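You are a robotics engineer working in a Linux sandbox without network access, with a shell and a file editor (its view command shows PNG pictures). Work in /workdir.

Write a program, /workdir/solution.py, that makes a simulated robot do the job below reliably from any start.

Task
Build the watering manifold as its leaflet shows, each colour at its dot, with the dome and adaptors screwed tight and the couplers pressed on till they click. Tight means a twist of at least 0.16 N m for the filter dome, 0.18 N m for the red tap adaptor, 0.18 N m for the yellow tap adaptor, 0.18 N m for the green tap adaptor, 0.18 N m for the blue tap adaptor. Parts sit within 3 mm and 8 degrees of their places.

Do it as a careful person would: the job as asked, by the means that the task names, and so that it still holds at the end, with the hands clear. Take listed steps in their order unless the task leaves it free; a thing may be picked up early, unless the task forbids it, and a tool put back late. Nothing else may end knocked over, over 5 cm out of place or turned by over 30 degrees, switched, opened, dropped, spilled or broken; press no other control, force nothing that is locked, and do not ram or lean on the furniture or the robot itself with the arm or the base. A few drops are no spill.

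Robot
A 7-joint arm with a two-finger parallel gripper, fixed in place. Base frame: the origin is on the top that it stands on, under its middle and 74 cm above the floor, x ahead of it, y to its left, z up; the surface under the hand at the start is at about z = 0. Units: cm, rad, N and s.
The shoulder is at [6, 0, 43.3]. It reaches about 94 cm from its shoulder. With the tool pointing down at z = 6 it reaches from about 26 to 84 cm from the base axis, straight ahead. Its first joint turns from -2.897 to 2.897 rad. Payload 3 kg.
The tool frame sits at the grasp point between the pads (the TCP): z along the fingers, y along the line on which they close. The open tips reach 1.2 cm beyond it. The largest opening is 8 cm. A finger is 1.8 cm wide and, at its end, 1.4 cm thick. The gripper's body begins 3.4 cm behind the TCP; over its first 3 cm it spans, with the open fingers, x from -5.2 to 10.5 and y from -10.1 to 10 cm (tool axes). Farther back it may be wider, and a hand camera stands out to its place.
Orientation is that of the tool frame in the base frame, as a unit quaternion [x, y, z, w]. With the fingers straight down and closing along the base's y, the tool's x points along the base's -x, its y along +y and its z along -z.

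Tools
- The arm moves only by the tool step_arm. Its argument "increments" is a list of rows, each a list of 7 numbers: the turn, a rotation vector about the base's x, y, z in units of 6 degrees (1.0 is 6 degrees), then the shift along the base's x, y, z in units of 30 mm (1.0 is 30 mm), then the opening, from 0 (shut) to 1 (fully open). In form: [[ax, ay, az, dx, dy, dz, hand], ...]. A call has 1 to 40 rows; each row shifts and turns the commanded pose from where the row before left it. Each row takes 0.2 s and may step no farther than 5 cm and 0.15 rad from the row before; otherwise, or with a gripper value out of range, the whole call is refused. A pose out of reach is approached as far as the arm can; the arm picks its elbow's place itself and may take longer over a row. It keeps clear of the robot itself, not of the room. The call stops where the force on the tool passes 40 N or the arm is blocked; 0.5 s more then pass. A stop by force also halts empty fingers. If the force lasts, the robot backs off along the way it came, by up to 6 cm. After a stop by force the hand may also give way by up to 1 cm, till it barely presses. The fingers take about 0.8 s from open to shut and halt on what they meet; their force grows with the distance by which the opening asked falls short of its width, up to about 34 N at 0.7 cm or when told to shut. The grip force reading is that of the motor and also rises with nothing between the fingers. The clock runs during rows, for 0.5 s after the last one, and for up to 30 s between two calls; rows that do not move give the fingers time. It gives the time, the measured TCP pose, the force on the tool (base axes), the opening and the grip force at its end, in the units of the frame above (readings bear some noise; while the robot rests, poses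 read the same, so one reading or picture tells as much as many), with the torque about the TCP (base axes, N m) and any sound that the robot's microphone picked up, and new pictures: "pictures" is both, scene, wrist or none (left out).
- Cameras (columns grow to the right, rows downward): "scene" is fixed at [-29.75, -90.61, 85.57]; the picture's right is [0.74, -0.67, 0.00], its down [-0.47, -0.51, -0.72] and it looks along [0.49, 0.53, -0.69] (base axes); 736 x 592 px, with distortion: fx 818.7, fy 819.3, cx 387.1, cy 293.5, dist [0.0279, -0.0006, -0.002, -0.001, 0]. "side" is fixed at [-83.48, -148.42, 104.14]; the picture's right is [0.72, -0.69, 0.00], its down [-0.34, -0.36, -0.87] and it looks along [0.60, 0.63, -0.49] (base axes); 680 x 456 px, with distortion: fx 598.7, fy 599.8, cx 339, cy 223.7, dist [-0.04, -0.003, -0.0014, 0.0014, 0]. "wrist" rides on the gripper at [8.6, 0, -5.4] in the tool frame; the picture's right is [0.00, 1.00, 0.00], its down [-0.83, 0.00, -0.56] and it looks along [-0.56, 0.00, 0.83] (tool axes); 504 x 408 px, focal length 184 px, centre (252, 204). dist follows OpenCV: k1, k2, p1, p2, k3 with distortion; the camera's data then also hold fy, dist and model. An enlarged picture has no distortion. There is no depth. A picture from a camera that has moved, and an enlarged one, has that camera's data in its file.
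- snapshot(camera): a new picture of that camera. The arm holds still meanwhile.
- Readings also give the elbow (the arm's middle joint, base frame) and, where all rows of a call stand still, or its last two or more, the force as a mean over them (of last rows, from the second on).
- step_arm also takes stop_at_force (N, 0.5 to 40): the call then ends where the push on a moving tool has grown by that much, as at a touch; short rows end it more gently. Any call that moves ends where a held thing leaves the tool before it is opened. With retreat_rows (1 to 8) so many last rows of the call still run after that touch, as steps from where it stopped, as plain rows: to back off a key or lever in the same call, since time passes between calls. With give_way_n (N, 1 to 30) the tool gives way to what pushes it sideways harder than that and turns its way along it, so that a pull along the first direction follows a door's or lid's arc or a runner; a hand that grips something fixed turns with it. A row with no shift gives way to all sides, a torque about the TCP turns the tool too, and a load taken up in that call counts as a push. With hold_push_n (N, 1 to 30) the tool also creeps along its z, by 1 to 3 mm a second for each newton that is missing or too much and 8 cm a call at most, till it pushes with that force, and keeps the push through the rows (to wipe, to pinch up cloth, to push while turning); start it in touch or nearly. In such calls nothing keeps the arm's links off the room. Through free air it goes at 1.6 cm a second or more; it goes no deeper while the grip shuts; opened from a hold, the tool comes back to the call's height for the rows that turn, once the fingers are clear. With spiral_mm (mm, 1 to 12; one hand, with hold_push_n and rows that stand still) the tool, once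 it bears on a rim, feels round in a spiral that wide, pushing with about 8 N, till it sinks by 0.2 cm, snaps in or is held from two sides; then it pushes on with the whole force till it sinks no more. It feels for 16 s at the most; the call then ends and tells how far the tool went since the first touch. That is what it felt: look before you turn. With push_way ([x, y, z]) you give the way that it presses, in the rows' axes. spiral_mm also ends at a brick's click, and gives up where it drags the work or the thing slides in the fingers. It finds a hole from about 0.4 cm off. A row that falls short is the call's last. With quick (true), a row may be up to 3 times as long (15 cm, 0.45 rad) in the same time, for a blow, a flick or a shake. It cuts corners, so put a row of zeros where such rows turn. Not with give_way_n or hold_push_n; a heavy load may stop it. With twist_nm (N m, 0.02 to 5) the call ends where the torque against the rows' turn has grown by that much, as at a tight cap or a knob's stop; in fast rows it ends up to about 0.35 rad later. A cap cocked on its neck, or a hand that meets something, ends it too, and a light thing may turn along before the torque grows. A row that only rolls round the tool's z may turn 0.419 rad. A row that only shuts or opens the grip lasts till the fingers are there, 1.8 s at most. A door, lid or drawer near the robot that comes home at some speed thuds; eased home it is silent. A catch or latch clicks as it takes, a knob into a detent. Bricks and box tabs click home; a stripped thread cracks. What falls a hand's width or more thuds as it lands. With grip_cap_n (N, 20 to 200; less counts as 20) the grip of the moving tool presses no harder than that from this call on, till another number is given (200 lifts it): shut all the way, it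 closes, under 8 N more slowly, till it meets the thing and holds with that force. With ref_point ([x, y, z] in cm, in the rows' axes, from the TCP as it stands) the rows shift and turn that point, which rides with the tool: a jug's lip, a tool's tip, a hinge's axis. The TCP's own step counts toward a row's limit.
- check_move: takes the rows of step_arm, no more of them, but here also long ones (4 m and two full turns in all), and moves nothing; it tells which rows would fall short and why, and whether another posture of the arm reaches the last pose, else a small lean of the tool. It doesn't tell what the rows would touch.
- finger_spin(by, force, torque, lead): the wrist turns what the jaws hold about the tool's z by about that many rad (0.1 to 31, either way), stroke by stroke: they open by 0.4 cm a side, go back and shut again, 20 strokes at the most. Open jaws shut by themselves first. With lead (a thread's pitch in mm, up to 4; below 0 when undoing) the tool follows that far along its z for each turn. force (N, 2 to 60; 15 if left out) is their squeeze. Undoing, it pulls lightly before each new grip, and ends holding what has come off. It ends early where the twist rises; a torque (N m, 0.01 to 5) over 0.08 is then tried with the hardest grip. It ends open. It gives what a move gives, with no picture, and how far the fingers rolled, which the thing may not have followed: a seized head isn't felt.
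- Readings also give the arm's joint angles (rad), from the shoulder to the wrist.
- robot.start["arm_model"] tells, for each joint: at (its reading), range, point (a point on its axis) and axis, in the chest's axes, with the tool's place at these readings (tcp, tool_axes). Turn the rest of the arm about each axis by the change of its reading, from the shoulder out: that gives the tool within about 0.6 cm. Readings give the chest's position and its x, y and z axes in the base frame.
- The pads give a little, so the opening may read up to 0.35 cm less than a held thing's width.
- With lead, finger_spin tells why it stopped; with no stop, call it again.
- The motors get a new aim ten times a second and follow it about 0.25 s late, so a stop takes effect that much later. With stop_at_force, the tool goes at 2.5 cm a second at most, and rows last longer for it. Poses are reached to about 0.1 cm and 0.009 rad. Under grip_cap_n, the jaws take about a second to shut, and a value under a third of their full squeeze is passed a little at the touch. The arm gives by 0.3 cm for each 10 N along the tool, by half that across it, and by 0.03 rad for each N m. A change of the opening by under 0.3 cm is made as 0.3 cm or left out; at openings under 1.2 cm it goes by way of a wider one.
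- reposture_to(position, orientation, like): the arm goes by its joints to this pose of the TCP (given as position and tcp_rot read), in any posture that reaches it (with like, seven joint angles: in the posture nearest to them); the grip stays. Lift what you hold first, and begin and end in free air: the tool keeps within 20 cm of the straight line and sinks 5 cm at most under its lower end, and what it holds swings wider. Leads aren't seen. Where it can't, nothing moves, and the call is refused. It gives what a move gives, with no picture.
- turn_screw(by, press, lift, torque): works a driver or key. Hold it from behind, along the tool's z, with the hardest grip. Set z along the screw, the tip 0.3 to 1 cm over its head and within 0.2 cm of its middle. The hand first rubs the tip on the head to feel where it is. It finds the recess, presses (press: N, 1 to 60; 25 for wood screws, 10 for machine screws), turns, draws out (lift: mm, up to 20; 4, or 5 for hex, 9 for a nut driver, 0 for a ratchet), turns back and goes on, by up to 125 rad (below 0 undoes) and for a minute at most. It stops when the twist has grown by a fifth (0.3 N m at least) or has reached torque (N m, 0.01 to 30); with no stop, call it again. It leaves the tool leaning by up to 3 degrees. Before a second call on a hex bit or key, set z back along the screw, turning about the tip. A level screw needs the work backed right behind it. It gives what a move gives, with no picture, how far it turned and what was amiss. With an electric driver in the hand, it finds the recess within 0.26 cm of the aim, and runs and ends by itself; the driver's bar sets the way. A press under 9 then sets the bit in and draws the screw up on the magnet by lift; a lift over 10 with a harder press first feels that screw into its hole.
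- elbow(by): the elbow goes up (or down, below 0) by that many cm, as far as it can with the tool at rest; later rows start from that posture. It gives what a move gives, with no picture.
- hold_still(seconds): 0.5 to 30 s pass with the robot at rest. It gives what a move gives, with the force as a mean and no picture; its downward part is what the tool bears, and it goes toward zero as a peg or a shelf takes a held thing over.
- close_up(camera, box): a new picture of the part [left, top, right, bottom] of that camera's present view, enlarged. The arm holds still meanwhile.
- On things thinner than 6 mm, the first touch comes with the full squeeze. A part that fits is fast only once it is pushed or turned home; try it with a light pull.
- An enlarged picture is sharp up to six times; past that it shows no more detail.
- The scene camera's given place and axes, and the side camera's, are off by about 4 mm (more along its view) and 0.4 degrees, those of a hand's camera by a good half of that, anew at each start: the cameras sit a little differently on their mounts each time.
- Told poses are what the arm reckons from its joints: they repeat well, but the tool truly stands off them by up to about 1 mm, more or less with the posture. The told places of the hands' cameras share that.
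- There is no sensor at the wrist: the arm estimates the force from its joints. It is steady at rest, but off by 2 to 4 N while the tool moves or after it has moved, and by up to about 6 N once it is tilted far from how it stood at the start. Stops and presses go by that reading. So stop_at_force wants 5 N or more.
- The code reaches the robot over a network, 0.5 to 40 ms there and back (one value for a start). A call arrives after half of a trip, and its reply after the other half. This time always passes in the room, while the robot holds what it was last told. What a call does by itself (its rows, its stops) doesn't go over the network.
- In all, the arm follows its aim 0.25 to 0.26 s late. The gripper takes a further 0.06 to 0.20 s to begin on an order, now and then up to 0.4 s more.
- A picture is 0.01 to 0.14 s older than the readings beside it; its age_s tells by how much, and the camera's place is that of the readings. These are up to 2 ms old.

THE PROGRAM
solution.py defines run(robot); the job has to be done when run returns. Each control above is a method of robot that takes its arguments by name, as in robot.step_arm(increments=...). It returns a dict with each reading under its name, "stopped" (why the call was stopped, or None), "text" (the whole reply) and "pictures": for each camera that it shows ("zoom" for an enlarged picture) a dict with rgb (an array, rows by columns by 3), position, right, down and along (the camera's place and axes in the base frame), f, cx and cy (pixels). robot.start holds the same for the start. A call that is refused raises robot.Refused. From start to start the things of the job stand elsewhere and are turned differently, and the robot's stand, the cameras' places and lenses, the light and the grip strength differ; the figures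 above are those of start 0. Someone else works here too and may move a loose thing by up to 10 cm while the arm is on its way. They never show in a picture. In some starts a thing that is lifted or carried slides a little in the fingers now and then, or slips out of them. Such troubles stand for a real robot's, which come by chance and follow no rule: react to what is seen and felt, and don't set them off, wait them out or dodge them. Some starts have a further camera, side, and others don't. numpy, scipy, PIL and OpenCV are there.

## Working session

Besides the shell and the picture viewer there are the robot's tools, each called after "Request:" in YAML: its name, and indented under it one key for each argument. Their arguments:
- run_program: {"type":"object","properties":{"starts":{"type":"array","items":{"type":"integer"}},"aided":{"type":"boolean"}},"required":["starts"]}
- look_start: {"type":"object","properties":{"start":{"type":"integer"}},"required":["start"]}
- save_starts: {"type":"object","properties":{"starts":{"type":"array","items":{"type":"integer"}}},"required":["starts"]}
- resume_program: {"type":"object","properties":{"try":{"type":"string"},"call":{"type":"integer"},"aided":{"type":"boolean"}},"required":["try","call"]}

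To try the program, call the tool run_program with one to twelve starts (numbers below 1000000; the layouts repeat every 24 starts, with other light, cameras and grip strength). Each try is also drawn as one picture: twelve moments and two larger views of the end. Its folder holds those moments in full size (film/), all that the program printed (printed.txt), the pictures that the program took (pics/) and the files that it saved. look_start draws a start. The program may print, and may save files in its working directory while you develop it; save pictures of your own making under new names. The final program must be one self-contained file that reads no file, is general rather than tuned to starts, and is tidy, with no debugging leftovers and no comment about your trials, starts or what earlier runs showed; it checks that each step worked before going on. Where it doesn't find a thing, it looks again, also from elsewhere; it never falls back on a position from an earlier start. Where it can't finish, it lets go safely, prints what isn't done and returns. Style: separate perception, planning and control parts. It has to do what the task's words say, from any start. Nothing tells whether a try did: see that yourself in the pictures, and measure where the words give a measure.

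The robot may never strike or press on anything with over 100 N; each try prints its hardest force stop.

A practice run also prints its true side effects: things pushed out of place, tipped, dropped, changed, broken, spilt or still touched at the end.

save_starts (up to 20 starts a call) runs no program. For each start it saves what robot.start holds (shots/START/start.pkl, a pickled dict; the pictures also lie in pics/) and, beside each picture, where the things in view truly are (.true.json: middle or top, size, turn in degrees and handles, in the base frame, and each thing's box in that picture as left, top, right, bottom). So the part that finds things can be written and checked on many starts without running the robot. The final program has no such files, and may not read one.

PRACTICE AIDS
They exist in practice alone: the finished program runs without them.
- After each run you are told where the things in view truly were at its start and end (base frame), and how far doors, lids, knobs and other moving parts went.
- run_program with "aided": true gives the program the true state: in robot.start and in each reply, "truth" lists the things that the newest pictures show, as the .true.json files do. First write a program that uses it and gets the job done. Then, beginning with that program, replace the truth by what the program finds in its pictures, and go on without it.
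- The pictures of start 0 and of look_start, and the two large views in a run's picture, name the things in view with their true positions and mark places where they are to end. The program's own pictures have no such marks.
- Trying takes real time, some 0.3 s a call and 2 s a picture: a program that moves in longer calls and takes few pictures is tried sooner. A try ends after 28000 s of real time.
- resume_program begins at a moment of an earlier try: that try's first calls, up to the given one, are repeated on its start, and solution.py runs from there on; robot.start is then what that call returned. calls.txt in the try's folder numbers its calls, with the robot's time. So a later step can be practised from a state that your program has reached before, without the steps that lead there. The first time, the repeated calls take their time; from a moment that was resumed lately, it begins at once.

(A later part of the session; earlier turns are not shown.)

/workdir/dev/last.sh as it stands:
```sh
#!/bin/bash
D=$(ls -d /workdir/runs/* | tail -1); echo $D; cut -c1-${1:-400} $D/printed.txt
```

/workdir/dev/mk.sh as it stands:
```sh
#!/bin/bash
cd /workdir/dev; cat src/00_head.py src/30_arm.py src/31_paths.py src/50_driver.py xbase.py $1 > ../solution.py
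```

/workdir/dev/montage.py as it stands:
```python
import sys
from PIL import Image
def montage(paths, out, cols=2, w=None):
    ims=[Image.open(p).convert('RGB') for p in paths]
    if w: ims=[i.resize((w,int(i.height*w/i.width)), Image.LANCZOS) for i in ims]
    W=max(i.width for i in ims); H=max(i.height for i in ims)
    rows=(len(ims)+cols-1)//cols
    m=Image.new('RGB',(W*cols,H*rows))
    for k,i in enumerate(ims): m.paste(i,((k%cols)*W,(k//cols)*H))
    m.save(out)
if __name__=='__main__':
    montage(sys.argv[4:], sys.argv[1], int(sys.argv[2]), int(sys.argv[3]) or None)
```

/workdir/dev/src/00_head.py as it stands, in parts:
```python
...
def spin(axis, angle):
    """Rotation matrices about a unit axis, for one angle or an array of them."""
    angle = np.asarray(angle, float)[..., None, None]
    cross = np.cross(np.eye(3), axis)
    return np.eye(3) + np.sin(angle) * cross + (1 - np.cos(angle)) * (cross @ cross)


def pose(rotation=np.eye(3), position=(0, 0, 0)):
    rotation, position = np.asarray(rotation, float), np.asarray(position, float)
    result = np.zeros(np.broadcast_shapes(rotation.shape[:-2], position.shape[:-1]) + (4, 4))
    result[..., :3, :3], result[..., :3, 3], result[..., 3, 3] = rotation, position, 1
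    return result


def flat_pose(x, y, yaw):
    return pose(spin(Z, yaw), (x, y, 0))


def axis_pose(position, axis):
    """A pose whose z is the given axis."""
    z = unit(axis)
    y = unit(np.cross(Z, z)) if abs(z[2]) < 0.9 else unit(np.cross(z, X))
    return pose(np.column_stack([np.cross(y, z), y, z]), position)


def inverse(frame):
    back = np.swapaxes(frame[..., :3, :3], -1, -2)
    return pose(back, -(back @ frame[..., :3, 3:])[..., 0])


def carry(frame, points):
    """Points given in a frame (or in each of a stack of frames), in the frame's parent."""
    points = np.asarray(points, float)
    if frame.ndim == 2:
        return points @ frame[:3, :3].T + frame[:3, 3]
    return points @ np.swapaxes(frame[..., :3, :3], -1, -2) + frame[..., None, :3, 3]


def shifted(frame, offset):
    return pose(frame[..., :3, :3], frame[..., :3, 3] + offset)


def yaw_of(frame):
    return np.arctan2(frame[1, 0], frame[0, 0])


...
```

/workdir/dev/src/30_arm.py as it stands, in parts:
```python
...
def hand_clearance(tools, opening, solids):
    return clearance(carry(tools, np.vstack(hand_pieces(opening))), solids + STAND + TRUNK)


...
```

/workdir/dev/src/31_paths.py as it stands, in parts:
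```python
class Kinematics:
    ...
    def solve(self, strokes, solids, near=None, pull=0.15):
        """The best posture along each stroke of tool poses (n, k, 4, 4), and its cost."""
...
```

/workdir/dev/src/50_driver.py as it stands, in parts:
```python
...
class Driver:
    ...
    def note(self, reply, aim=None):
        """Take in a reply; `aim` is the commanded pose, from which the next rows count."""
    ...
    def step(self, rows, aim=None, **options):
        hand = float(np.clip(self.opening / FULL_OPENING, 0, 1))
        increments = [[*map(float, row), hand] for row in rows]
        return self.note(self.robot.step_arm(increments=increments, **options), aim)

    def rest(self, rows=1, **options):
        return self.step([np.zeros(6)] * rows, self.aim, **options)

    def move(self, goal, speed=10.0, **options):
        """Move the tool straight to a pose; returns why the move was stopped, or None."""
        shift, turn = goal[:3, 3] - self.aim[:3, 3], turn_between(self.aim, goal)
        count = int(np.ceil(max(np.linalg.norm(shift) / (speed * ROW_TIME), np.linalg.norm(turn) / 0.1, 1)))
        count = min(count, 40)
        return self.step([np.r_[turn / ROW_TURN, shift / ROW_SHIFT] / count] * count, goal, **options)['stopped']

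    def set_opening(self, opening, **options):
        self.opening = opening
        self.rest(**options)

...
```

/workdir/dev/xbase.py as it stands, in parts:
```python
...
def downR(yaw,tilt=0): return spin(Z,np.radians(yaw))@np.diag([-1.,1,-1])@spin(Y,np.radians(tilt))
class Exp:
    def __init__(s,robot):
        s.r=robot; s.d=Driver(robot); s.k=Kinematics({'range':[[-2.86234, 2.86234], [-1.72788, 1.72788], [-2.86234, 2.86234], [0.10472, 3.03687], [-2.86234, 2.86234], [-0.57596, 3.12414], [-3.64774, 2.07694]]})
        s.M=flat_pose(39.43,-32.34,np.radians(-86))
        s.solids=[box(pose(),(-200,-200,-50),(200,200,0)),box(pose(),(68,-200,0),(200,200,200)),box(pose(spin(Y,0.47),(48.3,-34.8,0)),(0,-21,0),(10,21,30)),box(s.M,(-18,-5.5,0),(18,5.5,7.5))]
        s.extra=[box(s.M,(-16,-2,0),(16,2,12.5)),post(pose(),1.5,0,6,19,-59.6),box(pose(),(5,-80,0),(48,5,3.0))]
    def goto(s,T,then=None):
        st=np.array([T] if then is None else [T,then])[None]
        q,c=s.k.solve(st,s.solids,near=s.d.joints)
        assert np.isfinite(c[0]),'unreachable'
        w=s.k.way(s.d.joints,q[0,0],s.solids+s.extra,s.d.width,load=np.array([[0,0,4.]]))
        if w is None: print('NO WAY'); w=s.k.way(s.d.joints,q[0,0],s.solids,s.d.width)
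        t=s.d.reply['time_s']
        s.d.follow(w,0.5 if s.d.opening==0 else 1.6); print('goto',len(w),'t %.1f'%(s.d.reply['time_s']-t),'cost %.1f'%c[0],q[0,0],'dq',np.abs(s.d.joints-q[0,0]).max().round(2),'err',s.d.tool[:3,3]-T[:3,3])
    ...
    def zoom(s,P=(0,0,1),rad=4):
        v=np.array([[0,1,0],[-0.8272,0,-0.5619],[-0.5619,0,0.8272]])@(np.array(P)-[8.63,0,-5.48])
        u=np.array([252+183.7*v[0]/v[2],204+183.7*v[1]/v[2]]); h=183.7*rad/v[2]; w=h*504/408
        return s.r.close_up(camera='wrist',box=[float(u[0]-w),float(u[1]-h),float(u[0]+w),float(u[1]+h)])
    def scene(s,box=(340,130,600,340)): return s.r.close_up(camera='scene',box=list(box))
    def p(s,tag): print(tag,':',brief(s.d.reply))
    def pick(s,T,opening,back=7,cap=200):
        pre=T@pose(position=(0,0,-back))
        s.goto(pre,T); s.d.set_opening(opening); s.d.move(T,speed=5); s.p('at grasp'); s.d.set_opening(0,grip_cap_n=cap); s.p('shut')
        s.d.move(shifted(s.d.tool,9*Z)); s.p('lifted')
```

```bash
cd /workdir/dev; tail -3 ../runs/010_start0/calls.txt; cat >> xbase.py <<'E'
    def tr(s,*names,cam='wrist'):
        out=[t for t in s.r.snapshot(camera=cam)['truth'] if any(n in t['name'] for n in names)]
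        for t in out: print('   T',t['name'],t['centre'],'yaw',t['yaw'],'tilt',t['tilt'],t['foot_top_z'])
        return out
    def stand(s,name,centre,yaw,length,hold,radius,spot,tilts):
        a=np.array([np.cos(np.radians(yaw)),np.sin(np.radians(yaw)),0]); P=axis_pose(np.array(centre)-length/2*a,a)
        c=carry(P,[0,0,hold]); best=None
        for tilt in tilts:
            z=-np.cos(np.radians(tilt))*Z-abs(np.sin(np.radians(tilt)))*a
            for y in (np.cross(Z,a),-np.cross(Z,a)):
                R=np.column_stack([np.cross(y,z),y,z])
                if (R[2,0]>0)!=(tilt>0): continue
                for dz in (0.3,0.5,0.7,0.9):
                    G=pose(R,c-dz*z); cl=hand_clearance(G[None],2*radius+2,s.solids)[0]
                    if cl>0.2: break
                g=inverse(P)@G
                Ts=np.array([flat_pose(*spot,np.radians(y))@g for y in range(0,360,15)])
                q,cc=s.k.solve(Ts[:,None],s.solids,near=s.d.joints); c2=hand_clearance(Ts,2*radius+2,s.solids); cc[c2<0.15]=np.inf
                cost=s.k.solve(G[None,None],s.solids)[1][0]+cc.min()
                print(tilt,dz,'clear',cl,c2.max(),'cost',cost)
                if cl>0.15 and np.isfinite(cost) and (best is None or cost<best[0]): best=(cost,G,Ts[np.argmin(cc)])
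        _,G,T=best
        s.pick(G,2*radius+2); s.zoom((0,0,0),5); s.tr(name)
        s.goto(shifted(T,5*Z),T); s.d.move(shifted(T,-0.5*Z),speed=2,stop_at_force=5); s.p('set'); print(T[:3,3]); s.tr(name)
        s.d.set_opening(2*radius+2); s.d.move(s.d.tool@pose(position=(0,0,-8))); return s.tr(name)[0]
E
cat > e6.py <<'E'
def run(robot):
    e=Exp(robot); d=e.d
    H=carry(e.M,[-13.5,0,0]); O=[carry(e.M,[-6+6.5*k,0,0]) for k in range(4)]
    d.set_opening(7)
    t=e.stand('dome',(47.3,-5.7,2.4),-158,6.4,4.0,2.4,(42,-8),(-30,-34,46,42))
    e.pick(pose(downR(0),(*t['centre'][:2],5.0)),7); e.zoom((0,0,2),5); e.tr('dome')
    e.goto(pose(downR(0),H+19*Z)); d.rest(2); e.p('above'); e.zoom((0,0,3),6)
    d.move(pose(downR(0),H+10*Z),speed=2,stop_at_force=6); e.p('down'); d.rest(2); e.p('rest'); e.tr('dome','manifold'); e.zoom((0,0,3),6); e.scene()
E
./mk.sh e6.py
```

```text
62 72.9 s snapshot
63 74.2 s step_arm
64 74.2 s close_up
```

Request:
resume_program:
  try: "010_start0"
  call: 63
  aided: true

```text
start 0: the program crashed; ended at 98 s after 19 calls; force stops 1, the hardest at 40 N; side effects: mf bowl is still touched; picture: runs/011_start0/film.png
truly, at the start (base frame, cm): watering manifold middle [39.4, -32.4, 3.8], turned -86.0 degrees; filter screen middle [25.7, -15.6, 3.0], turned 25.0 degrees; flow insert middle [26.9, -32.4, 1.3], turned 58.0 degrees; flow insert middle [21.5, -39.1, 1.3], turned 56.0 degrees; flow insert middle [24.3, -46.5, 1.3], turned 107.0 degrees; flow insert middle [42.0, -67.6, 1.3], turned -173.0 degrees; filter dome middle [47.3, -5.7, 2.4], turned -158.0 degrees; red tap adaptor middle [35.7, -3.8, 1.6], turned 82.0 degrees; red hose coupler middle [19.0, -59.6, 3.0], turned 155.0 degrees; yellow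 tap adaptor middle [10.1, -31.7, 1.6], turned -35.0 degrees; yellow hose coupler middle [27.5, -39.0, 1.5], turned 120.0 degrees; green tap adaptor middle [17.9, -5.1, 1.6], turned 34.0 degrees; green hose coupler middle [28.8, -74.2, 1.5], turned -102.0 degrees; blue tap adaptor middle [25.5, -23.2, 1.6], turned -151.0 degrees; blue hose coupler middle [16.7, -44.6, 1.5], turned 91.0 degrees; leaflet middle [57.9, -34.8, 13.3], turned -90.0 degrees
truly, at the end (base frame, cm): watering manifold middle [39.4, -32.4, 3.8], turned -86.0 degrees; filter screen middle [38.4, -18.9, 9.0], turned 24.0 degrees; flow insert middle [39.5, -32.9, 7.6], turned 56.0 degrees; flow insert middle [21.5, -39.1, 1.3], turned 56.0 degrees; flow insert middle [24.3, -46.5, 1.3], turned 107.0 degrees; flow insert middle [42.0, -67.6, 1.3], turned -173.0 degrees; filter dome middle [42.2, -8.0, 10.9], turned 45.0 degrees; red tap adaptor middle [35.7, -3.8, 1.6], turned 82.0 degrees; red hose coupler middle [19.0, -59.6, 3.0], turned 155.0 degrees; yellow tap adaptor middle [10.1, -31.7, 1.6], turned -35.0 degrees; yellow hose coupler middle [27.5, -39.0, 1.5], turned 120.0 degrees; green tap adaptor middle [17.9, -5.1, 1.6], turned 34.0 degrees; green hose coupler middle [28.8, -74.2, 1.5], turned -102.0 degrees; blue tap adaptor middle [25.5, -23.2, 1.6], turned -151.0 degrees; blue hose coupler middle [16.7, -44.6, 1.5], turned 91.0 degrees; leaflet middle [57.9, -34.8, 13.3], turned -90.0 degrees
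-30 0.3 clear 0.8130108514108407 1.8966679003209101 cost 2.146076782612254
-34 0.3 clear 0.3550699483564408 2.3731305593733616 cost 2.199682608534997
46 0.9 clear -0.7518569937784845 1.4354456438803354 cost 2.518429830396358
42 0.9 clear -0.20897964871474795 0.6797366688006257 cost 2.5569544853667097
goto 4 t 6.6 cost 2.3 [ 0.26  0.49 -0.39  2.59  2.33  0.56 -2.75] dq 0.03 err [ 0.02 -0.   -0.02]
at grasp : time_s: 85.4; position: [46.4, -6.03, 2.64]; force: [-0.7, 0.5, -0.7]; wrist_torque: [-0.02, -0.13, 0.11]; width: 6.73; grasp_force: 0.0; stops so far: 1, the hardest at 40 N
shut : time_s: 87.0; position: [46.42, -6.05, 2.62]; force: [-0.6, 0.7, -0.9]; mean force: [-0.87, 0.63, -0.77]; wrist_torque: [-0.02, -0.16, 0.1]; width: 4.71; grasp_force: 33.8; stops so far: 1, the hardest at 40 N
lifted : time_s: 88.6; position: [46.34, -6.08, 11.61]; force: [0.1, 0.7, -0.5]; wrist_torque: [0.03, 0.02, -0.04]; width: 4.71; grasp_force: 33.7; stops so far: 1, the hardest at 40 N
   T filter dome [47.2, -5.7, 11.4] yaw -55.0 tilt 90 [9.0, 13.8]
Traceback (most recent call last):
  File "solution.py", line 474, in run
    t=e.stand('dome',(47.3,-5.7,2.4),-158,6.4,4.0,2.4,(42,-8),(-30,-34,46,42))
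  File "solution.py", line 468, in stand
    s.goto(shifted(T,5*Z),T); s.d.move(shifted(T,-0.5*Z),speed=2,stop_at_force=5); s.p('set'); print(T[:3,3]); s.tr(name)
    ~~~~~~^^^^^^^^^^^^^^^^^^
  File "solution.py", line 429, in goto
    s.d.follow(w,0.5 if s.d.opening==0 else 1.6); print('goto',len(w),'t %.1f'%(s.d.reply['time_s']-t),'cost %.1f'%c[0],q[0,0],'dq',np.abs(s.d.joints-q[0,0]).max().round(2),'err',s.d.tool[:3,3]-T[:3,3])
    ~~~~~~~~~~^^^^^^^^^^^^^^^^^^^^^^^^^^^^^^^^^^
  File "solution.py", line 393, in follow
    self.go_by_joints(joints)
    ~~~~~~~~~~~~~~~~~^^^^^^^^
  File "solution.py", line 407, in go_by_joints
    raise Trouble(f"the arm was stopped on its way: {self.reply['stopped']}")
<run_path>.Trouble: the arm was stopped on its way: the arm was blocked (upper arm on something outside); the commanded pose is now the measured one
```

```bash
cd /workdir; tail -12 runs/011_start0/calls.txt; ls runs/011_start0/film; python3 dev/montage.py dev/m1.png 2 700 $(ls runs/011_start0/film/* | tail -4)
```

```text
71 87.0 s step_arm
72 88.6 s step_arm
73 88.6 s close_up
74 88.6 s snapshot
75 89.7 s reposture_to
76 91.0 s reposture_to
77 92.3 s reposture_to
78 93.7 s reposture_to
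79 94.9 s reposture_to
80 96.1 s reposture_to
81 97.4 s reposture_to
82 98.2 s reposture_to
00_47s.png
01_52s.png
02_58s.png
03_64s.png
04_70s.png
05_76s.png
06_76s.png
07_81s.png
08_87s.png
09_92s.png
10_97s.png
11_98s.png
```

View /workdir/dev/m1.png

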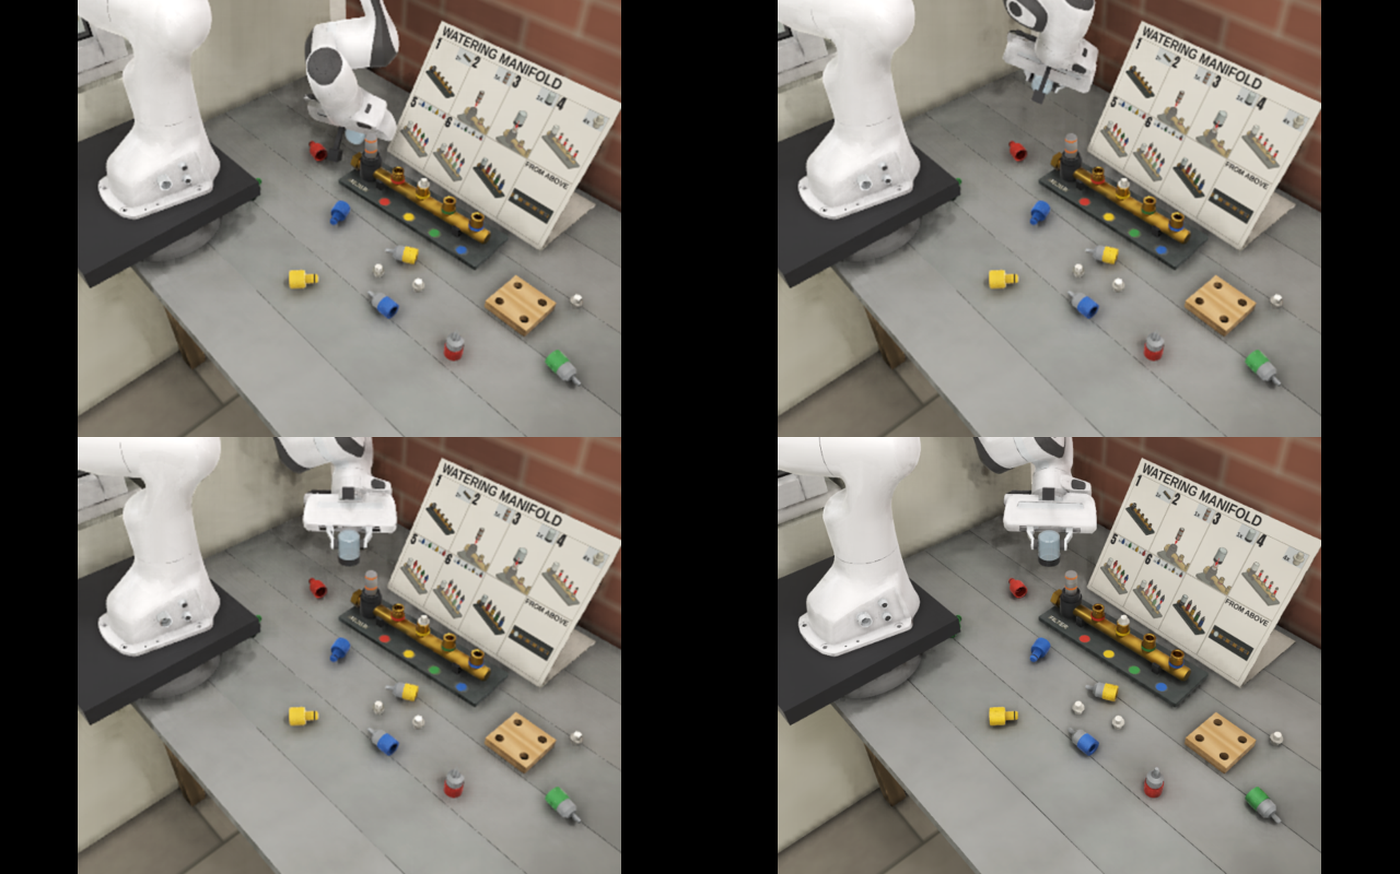

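```bash
cd /workdir/dev; sed -i 's/s.solids=\[box(pose(),(-200,-200,-50),(200,200,0)),/s.solids=[box(pose(),(-200,20,0),(200,200,200)),box(pose(),(-200,-200,-50),(200,200,0)),/' xbase.py; ./mk.sh e6.py
```

```text
(no output)
```

Request:
resume_program:
  try: "010_start0"
  call: 63
  aided: true

```text
start 0: the program ran to its end; ended at 125 s after 42 calls; force stops 0; side effects: mf bowl is still touched; picture: runs/012_start0/film.png
truly, at the start (base frame, cm): watering manifold middle [39.4, -32.4, 3.8], turned -86.0 degrees; filter screen middle [25.7, -15.6, 3.0], turned 25.0 degrees; flow insert middle [26.9, -32.4, 1.3], turned 58.0 degrees; flow insert middle [21.5, -39.1, 1.3], turned 56.0 degrees; flow insert middle [24.3, -46.5, 1.3], turned 107.0 degrees; flow insert middle [42.0, -67.6, 1.3], turned -173.0 degrees; filter dome middle [47.3, -5.7, 2.4], turned -158.0 degrees; red tap adaptor middle [35.7, -3.8, 1.6], turned 82.0 degrees; red hose coupler middle [19.0, -59.6, 3.0], turned 155.0 degrees; yellow tap adaptor middle [10.1, -31.7, 1.6], turned -35.0 degrees; yellow hose coupler middle [27.5, -39.0, 1.5], turned 120.0 degrees; green tap adaptor middle [17.9, -5.1, 1.6], turned 34.0 degrees; green hose coupler middle [28.8, -74.2, 1.5], turned -102.0 degrees; blue tap adaptor middle [25.5, -23.2, 1.6], turned -151.0 degrees; blue hose coupler middle [16.7, -44.6, 1.5], turned 91.0 degrees; leaflet middle [57.9, -34.8, 13.3], turned -90.0 degrees
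truly, at the end (base frame, cm): watering manifold middle [39.4, -32.3, 3.8], turned -86.0 degrees; filter screen middle [38.4, -18.9, 9.0], turned 25.0 degrees; flow insert middle [39.5, -32.9, 7.6], turned 56.0 degrees; flow insert middle [21.5, -39.1, 1.3], turned 56.0 degrees; flow insert middle [24.3, -46.5, 1.3], turned 107.0 degrees; flow insert middle [42.0, -67.6, 1.3], turned -173.0 degrees; filter dome middle [38.5, -18.9, 10.1], turned 45.0 degrees; red tap adaptor middle [35.7, -3.8, 1.6], turned 82.0 degrees; red hose coupler middle [19.0, -59.6, 3.0], turned 155.0 degrees; yellow tap adaptor middle [10.1, -31.7, 1.6], turned -35.0 degrees; yellow hose coupler middle [27.5, -39.0, 1.5], turned 120.0 degrees; green tap adaptor middle [17.9, -5.1, 1.6], turned 34.0 degrees; green hose coupler middle [28.8, -74.2, 1.5], turned -102.0 degrees; blue tap adaptor middle [25.5, -23.2, 1.6], turned -151.0 degrees; blue hose coupler middle [16.7, -44.6, 1.5], turned 91.0 degrees; leaflet middle [57.9, -34.8, 13.3], turned -90.0 degrees
st_torque: [-0.08, -0.05, -0.06]; width: 4.71; grasp_force: 34.1; stops so far: 1, the hardest at 40 N
   T filter dome [47.2, -5.6, 11.4] yaw -59.0 tilt 90 [9.0, 13.8]
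goto 3 t 11.1 cost 0.8 [-0.13  0.72  0.18  2.16 -0.75  1.32 -0.11] dq 0.02 err [ 0.01 -0.   -0.02]
set : time_s: 102.9; position: [42.21, -7.83, 4.2]; force: [-4.5, 1.9, 2.7]; wrist_torque: [-0.1, -0.19, 0.47]; width: 4.71; grasp_force: 33.9; stops so far: 1, the hardest at 40 N; stopped in row 14: the force on the tool changed by as much as was asked; the commanded pose now lies on the row's line, as far along as the tool got
[42.18 -7.82  4.15]
   T filter dome [42.1, -8.0, 3.2] yaw 45.0 tilt 0 [0.0, 6.4]
   T filter dome [42.1, -8.0, 3.2] yaw 45.0 tilt 0 [0.0, 6.4]
goto 2 t 3.7 cost 0.5 [-0.39  0.33  0.08  2.75 -0.39  0.07  0.07] dq 0.01 err [0.04 0.   0.02]
at grasp : time_s: 111.7; position: [42.09, -8.01, 4.96]; force: [-0.9, 1.4, -0.3]; wrist_torque: [-0.16, 0.01, 0.31]; width: 6.82; grasp_force: 0.1; stops so far: 1, the hardest at 40 N
shut : time_s: 113.3; position: [42.08, -8.01, 4.96]; force: [-0.9, 1.3, -0.3]; mean force: [-0.83, 1.37, -0.28]; wrist_torque: [-0.14, 0.0, 0.29]; width: 4.81; grasp_force: 34.4; stops so far: 1, the hardest at 40 N
lifted : time_s: 114.8; position: [42.03, -7.99, 13.87]; force: [-0.8, 0.5, -0.4]; wrist_torque: [-0.03, -0.14, -0.11]; width: 4.81; grasp_force: 34.2; stops so far: 1, the hardest at 40 N
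   T filter dome [42.0, -8.0, 12.1] yaw 45.0 tilt 0 [8.9, 15.3]
goto 2 t 3.3 cost 0.5 [-0.52  0.06 -0.01  2.8   0.    0.28 -0.53] dq 0.09 err [0.03 0.13 0.02]
above : time_s: 119.8; position: [38.5, -18.91, 19.0]; force: [-0.5, 1.2, -0.2]; mean force: [-0.54, 0.97, -0.03]; wrist_torque: [-0.09, 0.06, 0.15]; width: 4.81; grasp_force: 33.6; stops so far: 1, the hardest at 40 N
down : time_s: 124.4; position: [38.49, -18.85, 11.78]; force: [-1.4, 1.6, 0.5]; wrist_torque: [-0.22, 0.01, 0.07]; width: 4.81; grasp_force: 33.8; stops so far: 1, the hardest at 40 N; stopped in row 20: the force on the tool changed by as much as was asked; the commanded pose now lies on the row's line, as far along as the tool got
rest : time_s: 125.3; position: [38.49, -18.85, 11.78]; force: [-1.6, 1.6, 0.2]; mean force: [-1.78, 1.59, 0.12]; wrist_torque: [-0.21, -0.01, 0.07]; width: 4.81; grasp_force: 34.2; stops so far: 1, the hardest at 40 N
   T watering manifold [39.4, -32.3, 3.8] yaw -86.0 tilt 0 [0.0, 7.5]
   T filter dome [38.5, -18.9, 10.1] yaw 45.0 tilt 0 [6.9, 13.3]
```

```bash
cd /workdir/dev; tail -8 ../runs/012_start0/calls.txt; cat > e7.py <<'E'
def run(robot):
    e=Exp(robot); d=e.d; d.opening=0
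    for i in range(8):
        d.note(robot.finger_spin(by=3.0,force=20,torque=0.25,lead=2.0)); print(d.reply['text'].replace('\n','; ')[:900]); print([k for k in d.reply if k not in ('text',)] if i==0 else ''); e.tr('dome','manifold')
    e.scene()
E
./mk.sh e7.py
```

```text
98 118.1 s reposture_to
99 119.8 s step_arm
100 119.8 s close_up
101 124.4 s step_arm
102 125.3 s step_arm
103 125.3 s snapshot
104 125.3 s close_up
105 125.3 s close_up
```

Request:
resume_program:
  try: "012_start0"
  call: 103
  aided: true

```text
start 0: the program ran to its end; ended at 286 s after 17 calls; force stops 0; side effects: none; picture: runs/013_start0/film.png
truly, at the start (base frame, cm): watering manifold middle [39.4, -32.4, 3.8], turned -86.0 degrees; filter screen middle [25.7, -15.6, 3.0], turned 25.0 degrees; flow insert middle [26.9, -32.4, 1.3], turned 58.0 degrees; flow insert middle [21.5, -39.1, 1.3], turned 56.0 degrees; flow insert middle [24.3, -46.5, 1.3], turned 107.0 degrees; flow insert middle [42.0, -67.6, 1.3], turned -173.0 degrees; filter dome middle [47.3, -5.7, 2.4], turned -158.0 degrees; red tap adaptor middle [35.7, -3.8, 1.6], turned 82.0 degrees; red hose coupler middle [19.0, -59.6, 3.0], turned 155.0 degrees; yellow tap adaptor middle [10.1, -31.7, 1.6], turned -35.0 degrees; yellow hose coupler middle [27.5, -39.0, 1.5], turned 120.0 degrees; green tap adaptor middle [17.9, -5.1, 1.6], turned 34.0 degrees; green hose coupler middle [28.8, -74.2, 1.5], turned -102.0 degrees; blue tap adaptor middle [25.5, -23.2, 1.6], turned -151.0 degrees; blue hose coupler middle [16.7, -44.6, 1.5], turned 91.0 degrees; leaflet middle [57.9, -34.8, 13.3], turned -90.0 degrees
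truly, at the end (base frame, cm): watering manifold middle [39.4, -32.3, 3.8], turned -86.0 degrees; filter screen middle [38.3, -18.9, 9.0], turned 25.0 degrees; flow insert middle [39.5, -32.9, 7.6], turned 56.0 degrees; flow insert middle [21.5, -39.1, 1.3], turned 56.0 degrees; flow insert middle [24.3, -46.5, 1.3], turned 107.0 degrees; flow insert middle [42.0, -67.6, 1.3], turned -173.0 degrees; filter dome middle [38.4, -18.9, 9.5], turned 48.0 degrees; red tap adaptor middle [35.7, -3.8, 1.6], turned 82.0 degrees; red hose coupler middle [19.0, -59.6, 3.0], turned 155.0 degrees; yellow tap adaptor middle [10.1, -31.7, 1.6], turned -35.0 degrees; yellow hose coupler middle [27.5, -39.0, 1.5], turned 120.0 degrees; green tap adaptor middle [17.9, -5.1, 1.6], turned 34.0 degrees; green hose coupler middle [28.8, -74.2, 1.5], turned -102.0 degrees; blue tap adaptor middle [25.5, -23.2, 1.6], turned -151.0 degrees; blue hose coupler middle [16.7, -44.6, 1.5], turned 91.0 degrees; leaflet middle [57.9, -34.8, 13.3], turned -90.0 degrees
 force: [-2.0, 0.2, -0.3]; mean force: [-2.05, 0.36, -0.32]; wrist_torque: [0.0, -0.13, 0.0]; width: 7.3; grasp_force: 0.1; joint angles: [-0.017, 0.41, -0.295, 2.656, 1.025, 0.136, 1.148]; elbow: [25.82, -2.71, 69.11]; chest position: [-0.0, 0.03, 43.3]; chest axes: [[1.0, 0.0, 0.0], [0.0, 1.0, 0.0], [0.0, 0.0, 1.0]]; stops so far: 1, the hardest at 40 N; fingers rolled: 3.002; strokes: 3

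   T watering manifold [39.4, -32.3, 3.8] yaw -86.0 tilt 0 [0.0, 7.5]
   T filter dome [38.4, -18.9, 9.6] yaw -96.0 tilt 0 [6.4, 12.8]
time_s: 257.8; position: [38.47, -18.87, 11.12]; tcp_rot: [0.917, 0.399, 0.008, 0.012]; force: [-0.1, 0.1, 0.2]; mean force: [-0.25, -0.01, 0.28]; wrist_torque: [0.12, 0.09, 0.05]; width: 7.3; grasp_force: 0.0; joint angles: [-0.054, 0.414, -0.255, 2.656, 1.031, 0.11, 1.005]; elbow: [25.89, -3.2, 68.99]; chest position: [-0.0, 0.03, 43.3]; chest axes: [[1.0, 0.0, 0.0], [0.0, 1.0, 0.0], [0.0, 0.0, 1.0]]; stops so far: 1, the hardest at 40 N; fingers rolled: 3.002; strokes: 3

   T watering manifold [39.4, -32.3, 3.8] yaw -86.0 tilt 0 [0.0, 7.5]
   T filter dome [38.4, -18.9, 9.5] yaw 91.0 tilt 0 [6.3, 12.7]
time_s: 272.5; position: [38.49, -18.83, 11.07]; tcp_rot: [0.839, 0.544, 0.004, 0.01]; force: [-0.7, 0.6, -0.2]; mean force: [-0.74, 0.79, -0.14]; wrist_torque: [-0.07, -0.01, 0.11]; width: 7.22; grasp_force: 0.0; joint angles: [-0.108, 0.407, -0.215, 2.667, 0.942, 0.098, 0.749]; elbow: [25.58, -3.9, 69.19]; chest position: [-0.0, 0.03, 43.3]; chest axes: [[1.0, 0.0, 0.0], [0.0, 1.0, 0.0], [0.0, 0.0, 1.0]]; stops so far: 1, the hardest at 40 N; fingers rolled: 0.541; strokes: 2; stopped: the twist at the wrist rose to the torque asked for

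   T watering manifold [39.4, -32.3, 3.8] yaw -86.0 tilt 0 [0.0, 7.5]
   T filter dome [38.4, -18.9, 9.5] yaw 53.0 tilt 0 [6.3, 12.7]
time_s: 285.6; position: [38.53, -18.74, 11.07]; tcp_rot: [0.865, 0.502, 0.002, 0.007]; force: [-1.6, 0.4, -1.0]; mean force: [-1.28, 0.46, -0.89]; wrist_torque: [0.02, -0.09, -0.02]; width: 7.11; grasp_force: 0.1; joint angles: [-0.068, 0.41, -0.25, 2.663, 0.948, 0.115, 0.85]; elbow: [25.8, -3.41, 69.1]; chest position: [-0.0, 0.03, 43.3]; chest axes: [[1.0, 0.0, 0.0], [0.0, 1.0, 0.0], [0.0, 0.0, 1.0]]; stops so far: 1, the hardest at 40 N; fingers rolled: 0.035; strokes: 2; stopped: the twist at the wrist rose to the torque asked for

   T watering manifold [39.4, -32.3, 3.8] yaw -86.0 tilt 0 [0.0, 7.5]
   T filter dome [38.4, -18.9, 9.5] yaw 48.0 tilt 0 [6.3, 12.7]
```

```bash
cd /workdir; dev/last.sh 1000 | sed 's/elbow: [^;]*;//; s/chest position.*\]\];//; s/stops so far[^;]*;//'
```

```text
/workdir/runs/013_start0
time_s: 133.4; position: [38.48, -18.87, 11.67]; tcp_rot: [0.998, 0.07, 0.0, 0.0]; force: [-1.4, 0.1, -0.3]; mean force: [-1.26, -0.17, -0.05]; wrist_torque: [-0.07, -0.08, 0.23]; width: 7.3; grasp_force: 0.0; joint angles: [0.103, 0.412, -0.414, 2.656, 1.005, 0.192, 1.726];    fingers rolled: 3.002; strokes: 2
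['stopped', 'time_s', 'position', 'tcp_rot', 'force', 'mean force', 'wrist_torque', 'width', 'grasp_force', 'joint angles', 'elbow', 'chest position', 'chest axes', 'stops so far', 'fingers rolled', 'strokes', 'truth', 'pictures']
   T watering manifold [39.4, -32.3, 3.8] yaw -86.0 tilt 0 [0.0, 7.5]
   T filter dome [38.5, -18.9, 10.0] yaw -127.0 tilt 0 [6.8, 13.2]
time_s: 158.2; position: [38.46, -18.85, 11.58]; tcp_rot: [0.99, 0.139, -0.001, -0.001]; force: [-1.1, 0.7, -0.6]; mean force: [-1.05, 0.81, -0.6]; wrist_torque: [-0.06, -0.06, 0.0]; width: 7.3; grasp_force: 0.1; joint angles: [0.094, 0.415, -0.407, 2.655, 0.995, 0.192, 1.595];    fingers rolled: 3.002; strokes: 3

   T watering manifold [39.4, -32.3, 3.8] yaw -86.0 tilt 0 [0.0, 7.5]
   T filter dome [38.5, -18.9, 9.9] yaw 61.0 tilt 0 [6.7, 13.1]
time_s: 183.4; position: [38.42, -18.89, 11.49]; tcp_rot: [0.979, 0.205, 0.002, 0.0]; force: [-1.0, 0.9, 0.9]; mean force: [-1.03, 0.83, 0.93]; wrist_torque: [-0.11, -0.12, 0.03]; width: 7.3; grasp_force: 0.0; joint angles: [0.052, 0.412, -0.368, 2.656, 1.002, 0.175, 1.447];    fingers rolled: 3.002; strokes: 3

   T watering manifold [39.4, -32.3, 3.8] yaw -86.0 tilt 0 [0.0, 7.5]
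   T filter dome [38.5, -18.9, 9.8] yaw -111.0 tilt 0 [6.6, 13.0]
time_s: 208.5; position: [38.44, -18.87, 11.44]; tcp_rot: [0.962, 0.273, 0.004, 0.001]; force: [-1.6, 0.3, 0.6]; mean force: [-1.32, 0.18, 0.79]; wrist_torque: [-0.11, -0.07, 0.06]; width: 7.3; grasp_force: 0.1; joint angles: [0.023, 0.408, -0.339, 2.658, 0.991, 0.162, 1.312];    fingers rolled: 3.002; strokes: 3

   T watering manifold [39.4, -32.3, 3.8] yaw -86.0 tilt 0 [0.0, 7.5]
   T filter dome [38.4, -18.9, 9.7] yaw 76.0 tilt 0 [6.5, 12.9]
time_s: 233.1; position: [38.46, -18.87, 11.28]; tcp_rot: [0.942, 0.336, 0.008, 0.006]; force: [-2.0, 0.2, -0.3]; mean force: [-2.05, 0.36, -0.32]; wrist_torque: [0.0, -0.13, 0.0]; width: 7.3; grasp_force: 0.1; joint angles: [-0.017, 0.41, -0.295, 2.656, 1.025, 0.136, 1.148];    fingers rolled: 3.002; strokes: 3

   T watering manifold [39.4, -32.3, 3.8] yaw -86.0 tilt 0 [0.0, 7.5]
   T filter dome [38.4, -18.9, 9.6] yaw -96.0 tilt 0 [6.4, 12.8]
time_s: 257.8; position: [38.47, -18.87, 11.12]; tcp_rot: [0.917, 0.399, 0.008, 0.012]; force: [-0.1, 0.1, 0.2]; mean force: [-0.25, -0.01, 0.28]; wrist_torque: [0.12, 0.09, 0.05]; width: 7.3; grasp_force: 0.0; joint angles: [-0.054, 0.414, -0.255, 2.656, 1.031, 0.11, 1.005];    fingers rolled: 3.002; strokes: 3

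   T watering manifold [39.4, -32.3, 3.8] yaw -86.0 tilt 0 [0.0, 7.5]
   T filter dome [38.4, -18.9, 9.5] yaw 91.0 tilt 0 [6.3, 12.7]
time_s: 272.5; position: [38.49, -18.83, 11.07]; tcp_rot: [0.839, 0.544, 0.004, 0.01]; force: [-0.7, 0.6, -0.2]; mean force: [-0.74, 0.79, -0.14]; wrist_torque: [-0.07, -0.01, 0.11]; width: 7.22; grasp_force: 0.0; joint angles: [-0.108, 0.407, -0.215, 2.667, 0.942, 0.098, 0.749];    fingers rolled: 0.541; strokes: 2; stopped: the twist at the wrist rose to the torque asked for

   T watering manifold [39.4, -32.3, 3.8] yaw -86.0 tilt 0 [0.0, 7.5]
   T filter dome [38.4, -18.9, 9.5] yaw 53.0 tilt 0 [6.3, 12.7]
time_s: 285.6; position: [38.53, -18.74, 11.07]; tcp_rot: [0.865, 0.502, 0.002, 0.007]; force: [-1.6, 0.4, -1.0]; mean force: [-1.28, 0.46, -0.89]; wrist_torque: [0.02, -0.09, -0.02]; width: 7.11; grasp_force: 0.1; joint angles: [-0.068, 0.41, -0.25, 2.663, 0.948, 0.115, 0.85];    fingers rolled: 0.035; strokes: 2; stopped: the twist at the wrist rose to the torque asked for

   T watering manifold [39.4, -32.3, 3.8] yaw -86.0 tilt 0 [0.0, 7.5]
   T filter dome [38.4, -18.9, 9.5] yaw 48.0 tilt 0 [6.3, 12.7]
```

```bash
cd /workdir/dev; tail -8 ../runs/013_start0/calls.txt; cat > e8.py <<'E'
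def run(robot):
    e=Exp(robot); d=e.d; d.opening=6
    d.move(d.aim@pose(spin(Z,-1.5))); e.p('back'); print(d.joints)
    for i in range(4):
        d.move(d.aim@pose(spin(Z,0.03))); print('free',np.degrees(yaw_of(d.tool)).round(1),d.reply['wrist_torque'])
    d.set_opening(0); e.p('shut')
    for i in range(36):
        aim=d.aim@pose(spin(Z,0.04)); d.move(aim); d.aim=aim
        t=[t for t in robot.snapshot(camera='wrist')['truth'] if 'dome' in t['name'] or 'manif' in t['name']] if i%2 else []
        print(i,'aim %.1f'%np.degrees(yaw_of(aim)),np.degrees(yaw_of(d.tool)).round(1),d.reply['wrist_torque'],d.reply['force'],d.width,[x['yaw'] for x in t],[l for l in d.reply['text'].split('\n') if 'sound' in l or 'hear' in l or 'stopped' in l])
    d.set_opening(6); e.tr('dome','manif')
E
./mk.sh e8.py
```

```text
113 233.1 s snapshot
114 257.8 s finger_spin
115 257.8 s snapshot
116 272.5 s finger_spin
117 272.6 s snapshot
118 285.6 s finger_spin
119 285.6 s snapshot
120 285.6 s close_up
```

Request:
resume_program:
  try: "013_start0"
  call: 115
  aided: true

```text
start 0: the program ran to its end; ended at 294 s after 62 calls; force stops 0; side effects: none; picture: runs/014_start0/film.png
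truly, at the start (base frame, cm): watering manifold middle [39.4, -32.4, 3.8], turned -86.0 degrees; filter screen middle [25.7, -15.6, 3.0], turned 25.0 degrees; flow insert middle [26.9, -32.4, 1.3], turned 58.0 degrees; flow insert middle [21.5, -39.1, 1.3], turned 56.0 degrees; flow insert middle [24.3, -46.5, 1.3], turned 107.0 degrees; flow insert middle [42.0, -67.6, 1.3], turned -173.0 degrees; filter dome middle [47.3, -5.7, 2.4], turned -158.0 degrees; red tap adaptor middle [35.7, -3.8, 1.6], turned 82.0 degrees; red hose coupler middle [19.0, -59.6, 3.0], turned 155.0 degrees; yellow tap adaptor middle [10.1, -31.7, 1.6], turned -35.0 degrees; yellow hose coupler middle [27.5, -39.0, 1.5], turned 120.0 degrees; green tap adaptor middle [17.9, -5.1, 1.6], turned 34.0 degrees; green hose coupler middle [28.8, -74.2, 1.5], turned -102.0 degrees; blue tap adaptor middle [25.5, -23.2, 1.6], turned -151.0 degrees; blue hose coupler middle [16.7, -44.6, 1.5], turned 91.0 degrees; leaflet middle [57.9, -34.8, 13.3], turned -90.0 degrees
truly, at the end (base frame, cm): watering manifold middle [39.4, -32.3, 3.8], turned -86.0 degrees; filter screen middle [38.3, -18.9, 9.0], turned 25.0 degrees; flow insert middle [39.5, -32.9, 7.6], turned 56.0 degrees; flow insert middle [21.5, -39.1, 1.3], turned 56.0 degrees; flow insert middle [24.3, -46.5, 1.3], turned 107.0 degrees; flow insert middle [42.0, -67.6, 1.3], turned -173.0 degrees; filter dome middle [38.4, -18.9, 9.5], turned 45.0 degrees; red tap adaptor middle [35.7, -3.8, 1.6], turned 82.0 degrees; red hose coupler middle [19.0, -59.6, 3.0], turned 155.0 degrees; yellow tap adaptor middle [10.1, -31.7, 1.6], turned -35.0 degrees; yellow hose coupler middle [27.5, -39.0, 1.5], turned 120.0 degrees; green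 tap adaptor middle [17.9, -5.1, 1.6], turned 34.0 degrees; green hose coupler middle [28.8, -74.2, 1.5], turned -102.0 degrees; blue tap adaptor middle [25.5, -23.2, 1.6], turned -151.0 degrees; blue hose coupler middle [16.7, -44.6, 1.5], turned 91.0 degrees; leaflet middle [57.9, -34.8, 13.3], turned -90.0 degrees
.02, 0.15] [0.4, -2.3, -1.1] 4.71 [] []
3 aim 116.9 116.9 [-0.11, 0.02, 0.06] [1.5, -2.0, -0.9] 4.71 [-86.0, 82.0] []
4 aim 114.6 114.7 [-0.22, 0.0, 0.09] [3.9, -0.4, 0.4] 4.71 [] []
5 aim 112.3 112.6 [-0.17, 0.1, 0.09] [3.9, -1.1, -0.3] 4.71 [-86.0, 77.0] []
6 aim 110.0 110.4 [-0.28, 0.35, 0.15] [3.9, -1.4, 1.1] 4.71 [] []
7 aim 107.8 108.1 [-0.47, 0.69, 0.1] [3.1, 0.7, 1.7] 4.71 [-86.0, 73.0] []
8 aim 105.5 105.7 [-0.06, 0.08, -0.04] [0.0, -2.7, 4.3] 4.71 [] []
9 aim 103.2 103.6 [-0.45, 0.52, 0.21] [3.8, 3.7, 1.3] 4.71 [-86.0, 69.0] []
10 aim 100.9 101.0 [-0.2, 0.2, -0.06] [1.5, -1.4, 3.9] 4.71 [] []
11 aim 98.6 98.8 [-0.32, 0.39, 0.2] [1.6, -1.1, 1.8] 4.71 [-86.0, 64.0] []
12 aim 96.3 97.0 [-0.04, 0.57, 0.27] [2.7, -0.9, 0.3] 4.71 [] []
13 aim 94.0 94.6 [-0.25, 0.22, 0.29] [-0.1, -1.3, 0.9] 4.71 [-86.0, 60.0] []
14 aim 91.7 92.3 [-0.07, 0.12, 0.19] [2.3, -1.6, 1.0] 4.71 [] []
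15 aim 89.4 90.2 [-0.15, 0.28, 0.3] [-1.0, -3.2, 0.8] 4.71 [-86.0, 55.0] []
16 aim 87.1 87.9 [0.08, 0.74, 0.28] [0.0, -3.7, 1.9] 4.71 [] []
17 aim 84.8 85.2 [-0.01, 0.73, 0.33] [0.2, -2.9, 1.9] 4.71 [-86.0, 51.0] []
18 aim 82.5 83.1 [-0.28, 0.19, 0.34] [-0.1, -1.6, 0.5] 4.71 [] []
19 aim 80.3 80.9 [-0.35, 0.38, 0.28] [1.5, -0.4, 2.8] 4.71 [-86.0, 46.0] []
20 aim 78.0 79.0 [-0.29, 0.22, 0.64] [-1.8, -2.0, 0.9] 4.71 [] []
21 aim 75.7 77.8 [-0.26, 0.46, 1.13] [1.3, -0.4, 1.4] 4.71 [-86.0, 45.0] []
22 aim 73.4 75.5 [-0.35, 0.06, 0.81] [2.0, 2.7, 0.5] 4.75 [] []
23 aim 71.1 72.9 [-0.32, 0.12, 0.92] [0.6, 6.3, 2.1] 4.79 [-86.0, 45.0] []
24 aim 68.8 70.7 [-0.13, 0.02, 0.8] [3.3, 8.1, 0.7] 4.79 [] []
25 aim 66.5 68.6 [-0.33, 0.18, 0.85] [4.4, 8.6, 1.4] 4.81 [-86.0, 45.0] []
26 aim 64.2 66.3 [-0.23, 0.16, 0.85] [5.4, 10.2, 1.8] 4.79 [] []
27 aim 61.9 64.0 [-0.1, 0.17, 0.75] [5.7, 9.1, 1.0] 4.79 [-86.0, 45.0] []
28 aim 59.6 61.3 [-0.27, 0.26, 0.75] [6.9, 10.3, 2.1] 4.77 [] []
29 aim 57.3 59.0 [-0.15, 0.05, 0.64] [8.5, 12.5, 0.3] 4.73 [-86.0, 45.0] []
30 aim 55.1 56.7 [-0.13, 0.34, 0.72] [8.0, 9.9, 4.8] 4.71 [] []
31 aim 52.8 55.2 [-0.04, 0.36, 1.06] [6.5, 7.6, 0.8] 4.71 [-86.0, 45.0] []
32 aim 50.5 52.9 [-0.13, 0.23, 1.0] [4.2, 6.0, 1.5] 4.75 [] []
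33 aim 48.2 50.6 [-0.13, 0.29, 0.98] [6.0, 8.3, 1.3] 4.77 [-86.0, 45.0] []
34 aim 45.9 48.3 [-0.08, 0.29, 0.96] [7.9, 10.6, 4.1] 4.79 [] []
35 aim 43.6 45.8 [-0.06, 0.19, 0.87] [9.5, 9.4, 3.4] 4.79 [-86.0, 45.0] []
   T watering manifold [39.4, -32.3, 3.8] yaw -86.0 tilt 0 [0.0, 7.5]
   T filter dome [38.4, -18.9, 9.5] yaw 45.0 tilt 0 [6.3, 12.7]
```

```bash
cd /workdir; dev/last.sh 300 | head -24
```

```text
/workdir/runs/014_start0
back : time_s: 261.4; position: [38.41, -18.85, 11.13]; force: [-1.9, -0.3, 0.2]; wrist_torque: [0.06, -0.16, 0.03]; width: 6.0; grasp_force: 0.0; stops so far: 1, the hardest at 40 N
[-0.37  0.38 -0.03  2.72  0.54  0.02 -0.13]
free 131.6 [0.0, -0.16, 0.04]
free 129.9 [-0.09, -0.09, 0.08]
free 127.7 [-0.02, -0.01, 0.08]
free 126.2 [0.01, -0.02, 0.11]
shut : time_s: 265.8; position: [38.51, -18.94, 11.13]; force: [1.4, -2.9, -0.7]; mean force: [0.45, -2.0, -0.73]; wrist_torque: [0.06, 0.1, 0.09]; width: 4.73; grasp_force: 33.8; stops so far: 1, the hardest at 40 N
0 aim 123.8 124.0 [-0.05, 0.09, 0.04] [1.2, -1.9, -1.2] 4.73 [] []
1 aim 121.5 121.4 [-0.12, -0.01, 0.15] [0.7, -1.6, -1.3] 4.73 [-86.0, 86.0] []
2 aim 119.2 119.5 [-0.06, 0.02, 0.15] [0.4, -2.3, -1.1] 4.71 [] []
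3 aim 116.9 116.9 [-0.11, 0.02, 0.06] [1.5, -2.0, -0.9] 4.71 [-86.0, 82.0] []
4 aim 114.6 114.7 [-0.22, 0.0, 0.09] [3.9, -0.4, 0.4] 4.71 [] []
5 aim 112.3 112.6 [-0.17, 0.1, 0.09] [3.9, -1.1, -0.3] 4.71 [-86.0, 77.0] []
6 aim 110.0 110.4 [-0.28, 0.35, 0.15] [3.9, -1.4, 1.1] 4.71 [] []
7 aim 107.8 108.1 [-0.47, 0.69, 0.1] [3.1, 0.7, 1.7] 4.71 [-86.0, 73.0] []
8 aim 105.5 105.7 [-0.06, 0.08, -0.04] [0.0, -2.7, 4.3] 4.71 [] []
9 aim 103.2 103.6 [-0.45, 0.52, 0.21] [3.8, 3.7, 1.3] 4.71 [-86.0, 69.0] []
10 aim 100.9 101.0 [-0.2, 0.2, -0.06] [1.5, -1.4, 3.9] 4.71 [] []
11 aim 98.6 98.8 [-0.32, 0.39, 0.2] [1.6, -1.1, 1.8] 4.71 [-86.0, 64.0] []
12 aim 96.3 97.0 [-0.04, 0.57, 0.27] [2.7, -0.9, 0.3] 4.71 [] []
13 aim 94.0 94.6 [-0.25, 0.22, 0.29] [-0.1, -1.3, 0.9] 4.71 [-86.0, 60.0] []
14 aim 91.7 92.3 [-0.07, 0.12, 0.19] [2.3, -1.6, 1.0] 4.71 [] []
15 aim 89.4 90.2 [-0.15, 0.28, 0.3] [-1.0, -3.2, 0.8] 4.71 [-86.0, 55.0] []
```

```bash
cd /workdir/dev; tail -2 ../runs/014_start0/calls.txt; sed -i "s/return '; '.join(l for l in d\['text'\].split('\\\\n') if not l.startswith(skip))/return '; '.join(l for l in d['text'].split('\\\\n') if not l.startswith(skip+('stops so',))).replace(\"the commanded pose now lies on the row's line, as far along as the tool got\",'')/" xbase.py; grep -n "join(l for" xbase.py; cat > e9.py <<'E'
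def run(robot):
    e=Exp(robot); d=e.d; d.opening=7
    H=carry(e.M,[-13.5,0,0]); O=[carry(e.M,[-6+6.5*k,0,0]) for k in range(4)]
    d.move(shifted(d.tool,8*Z)); d.set_opening(5)
    t=e.stand('yellow tap',(10.1,-31.7,1.6),-35,5.0,1.6,1.6,(22,-30),(-30,-34,46,50,54))
    e.pick(pose(downR(0),(*t['centre'][:2],2.3)),5); e.zoom((0,0,0),4); e.tr('yellow tap')
    e.goto(pose(downR(4),O[1]+13*Z)); d.rest(2); e.p('above'); e.zoom((0,0,2),5)
    d.move(pose(downR(4),O[1]+8*Z),speed=2,stop_at_force=6); e.p('down'); d.rest(2); e.p('rest'); e.tr('yellow tap'); e.zoom((0,0,2),5); e.scene()
    z=d.tool[2,3]
    for i in range(15):
        d.set_opening(4.0)
        d.move(pose(downR(4+45),O[1]+z*Z)); d.set_opening(0); b=d.reply['wrist_torque'][2]
        aim=pose(downR(4-45),O[1]+(z-0.05)*Z)
        d.step([[0,0,-90/6/8,0,0,-0.05/3/8]]*8,aim,twist_nm=0.2); z-=0.05
        print(i,'t %.1f'%d.reply['time_s'],np.degrees(yaw_of(d.tool)).round(1),'z',d.tool[2,3],'tq',b,d.reply['wrist_torque'],d.reply['force'],d.width,d.reply['stopped'],[(t['yaw'],t['foot_top_z']) for t in robot.snapshot(camera='wrist')['truth'] if 'yellow tap' in t['name']])
        if d.reply['stopped']: break
    print(d.joints)
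E
./mk.sh e9.py
```

```text
176 293.8 s step_arm
177 293.9 s snapshot
5:    return '; '.join(l for l in d['text'].split('\n') if not l.startswith(skip+('stops so',))).replace("the commanded pose now lies on the row's line, as far along as the tool got",'')
```

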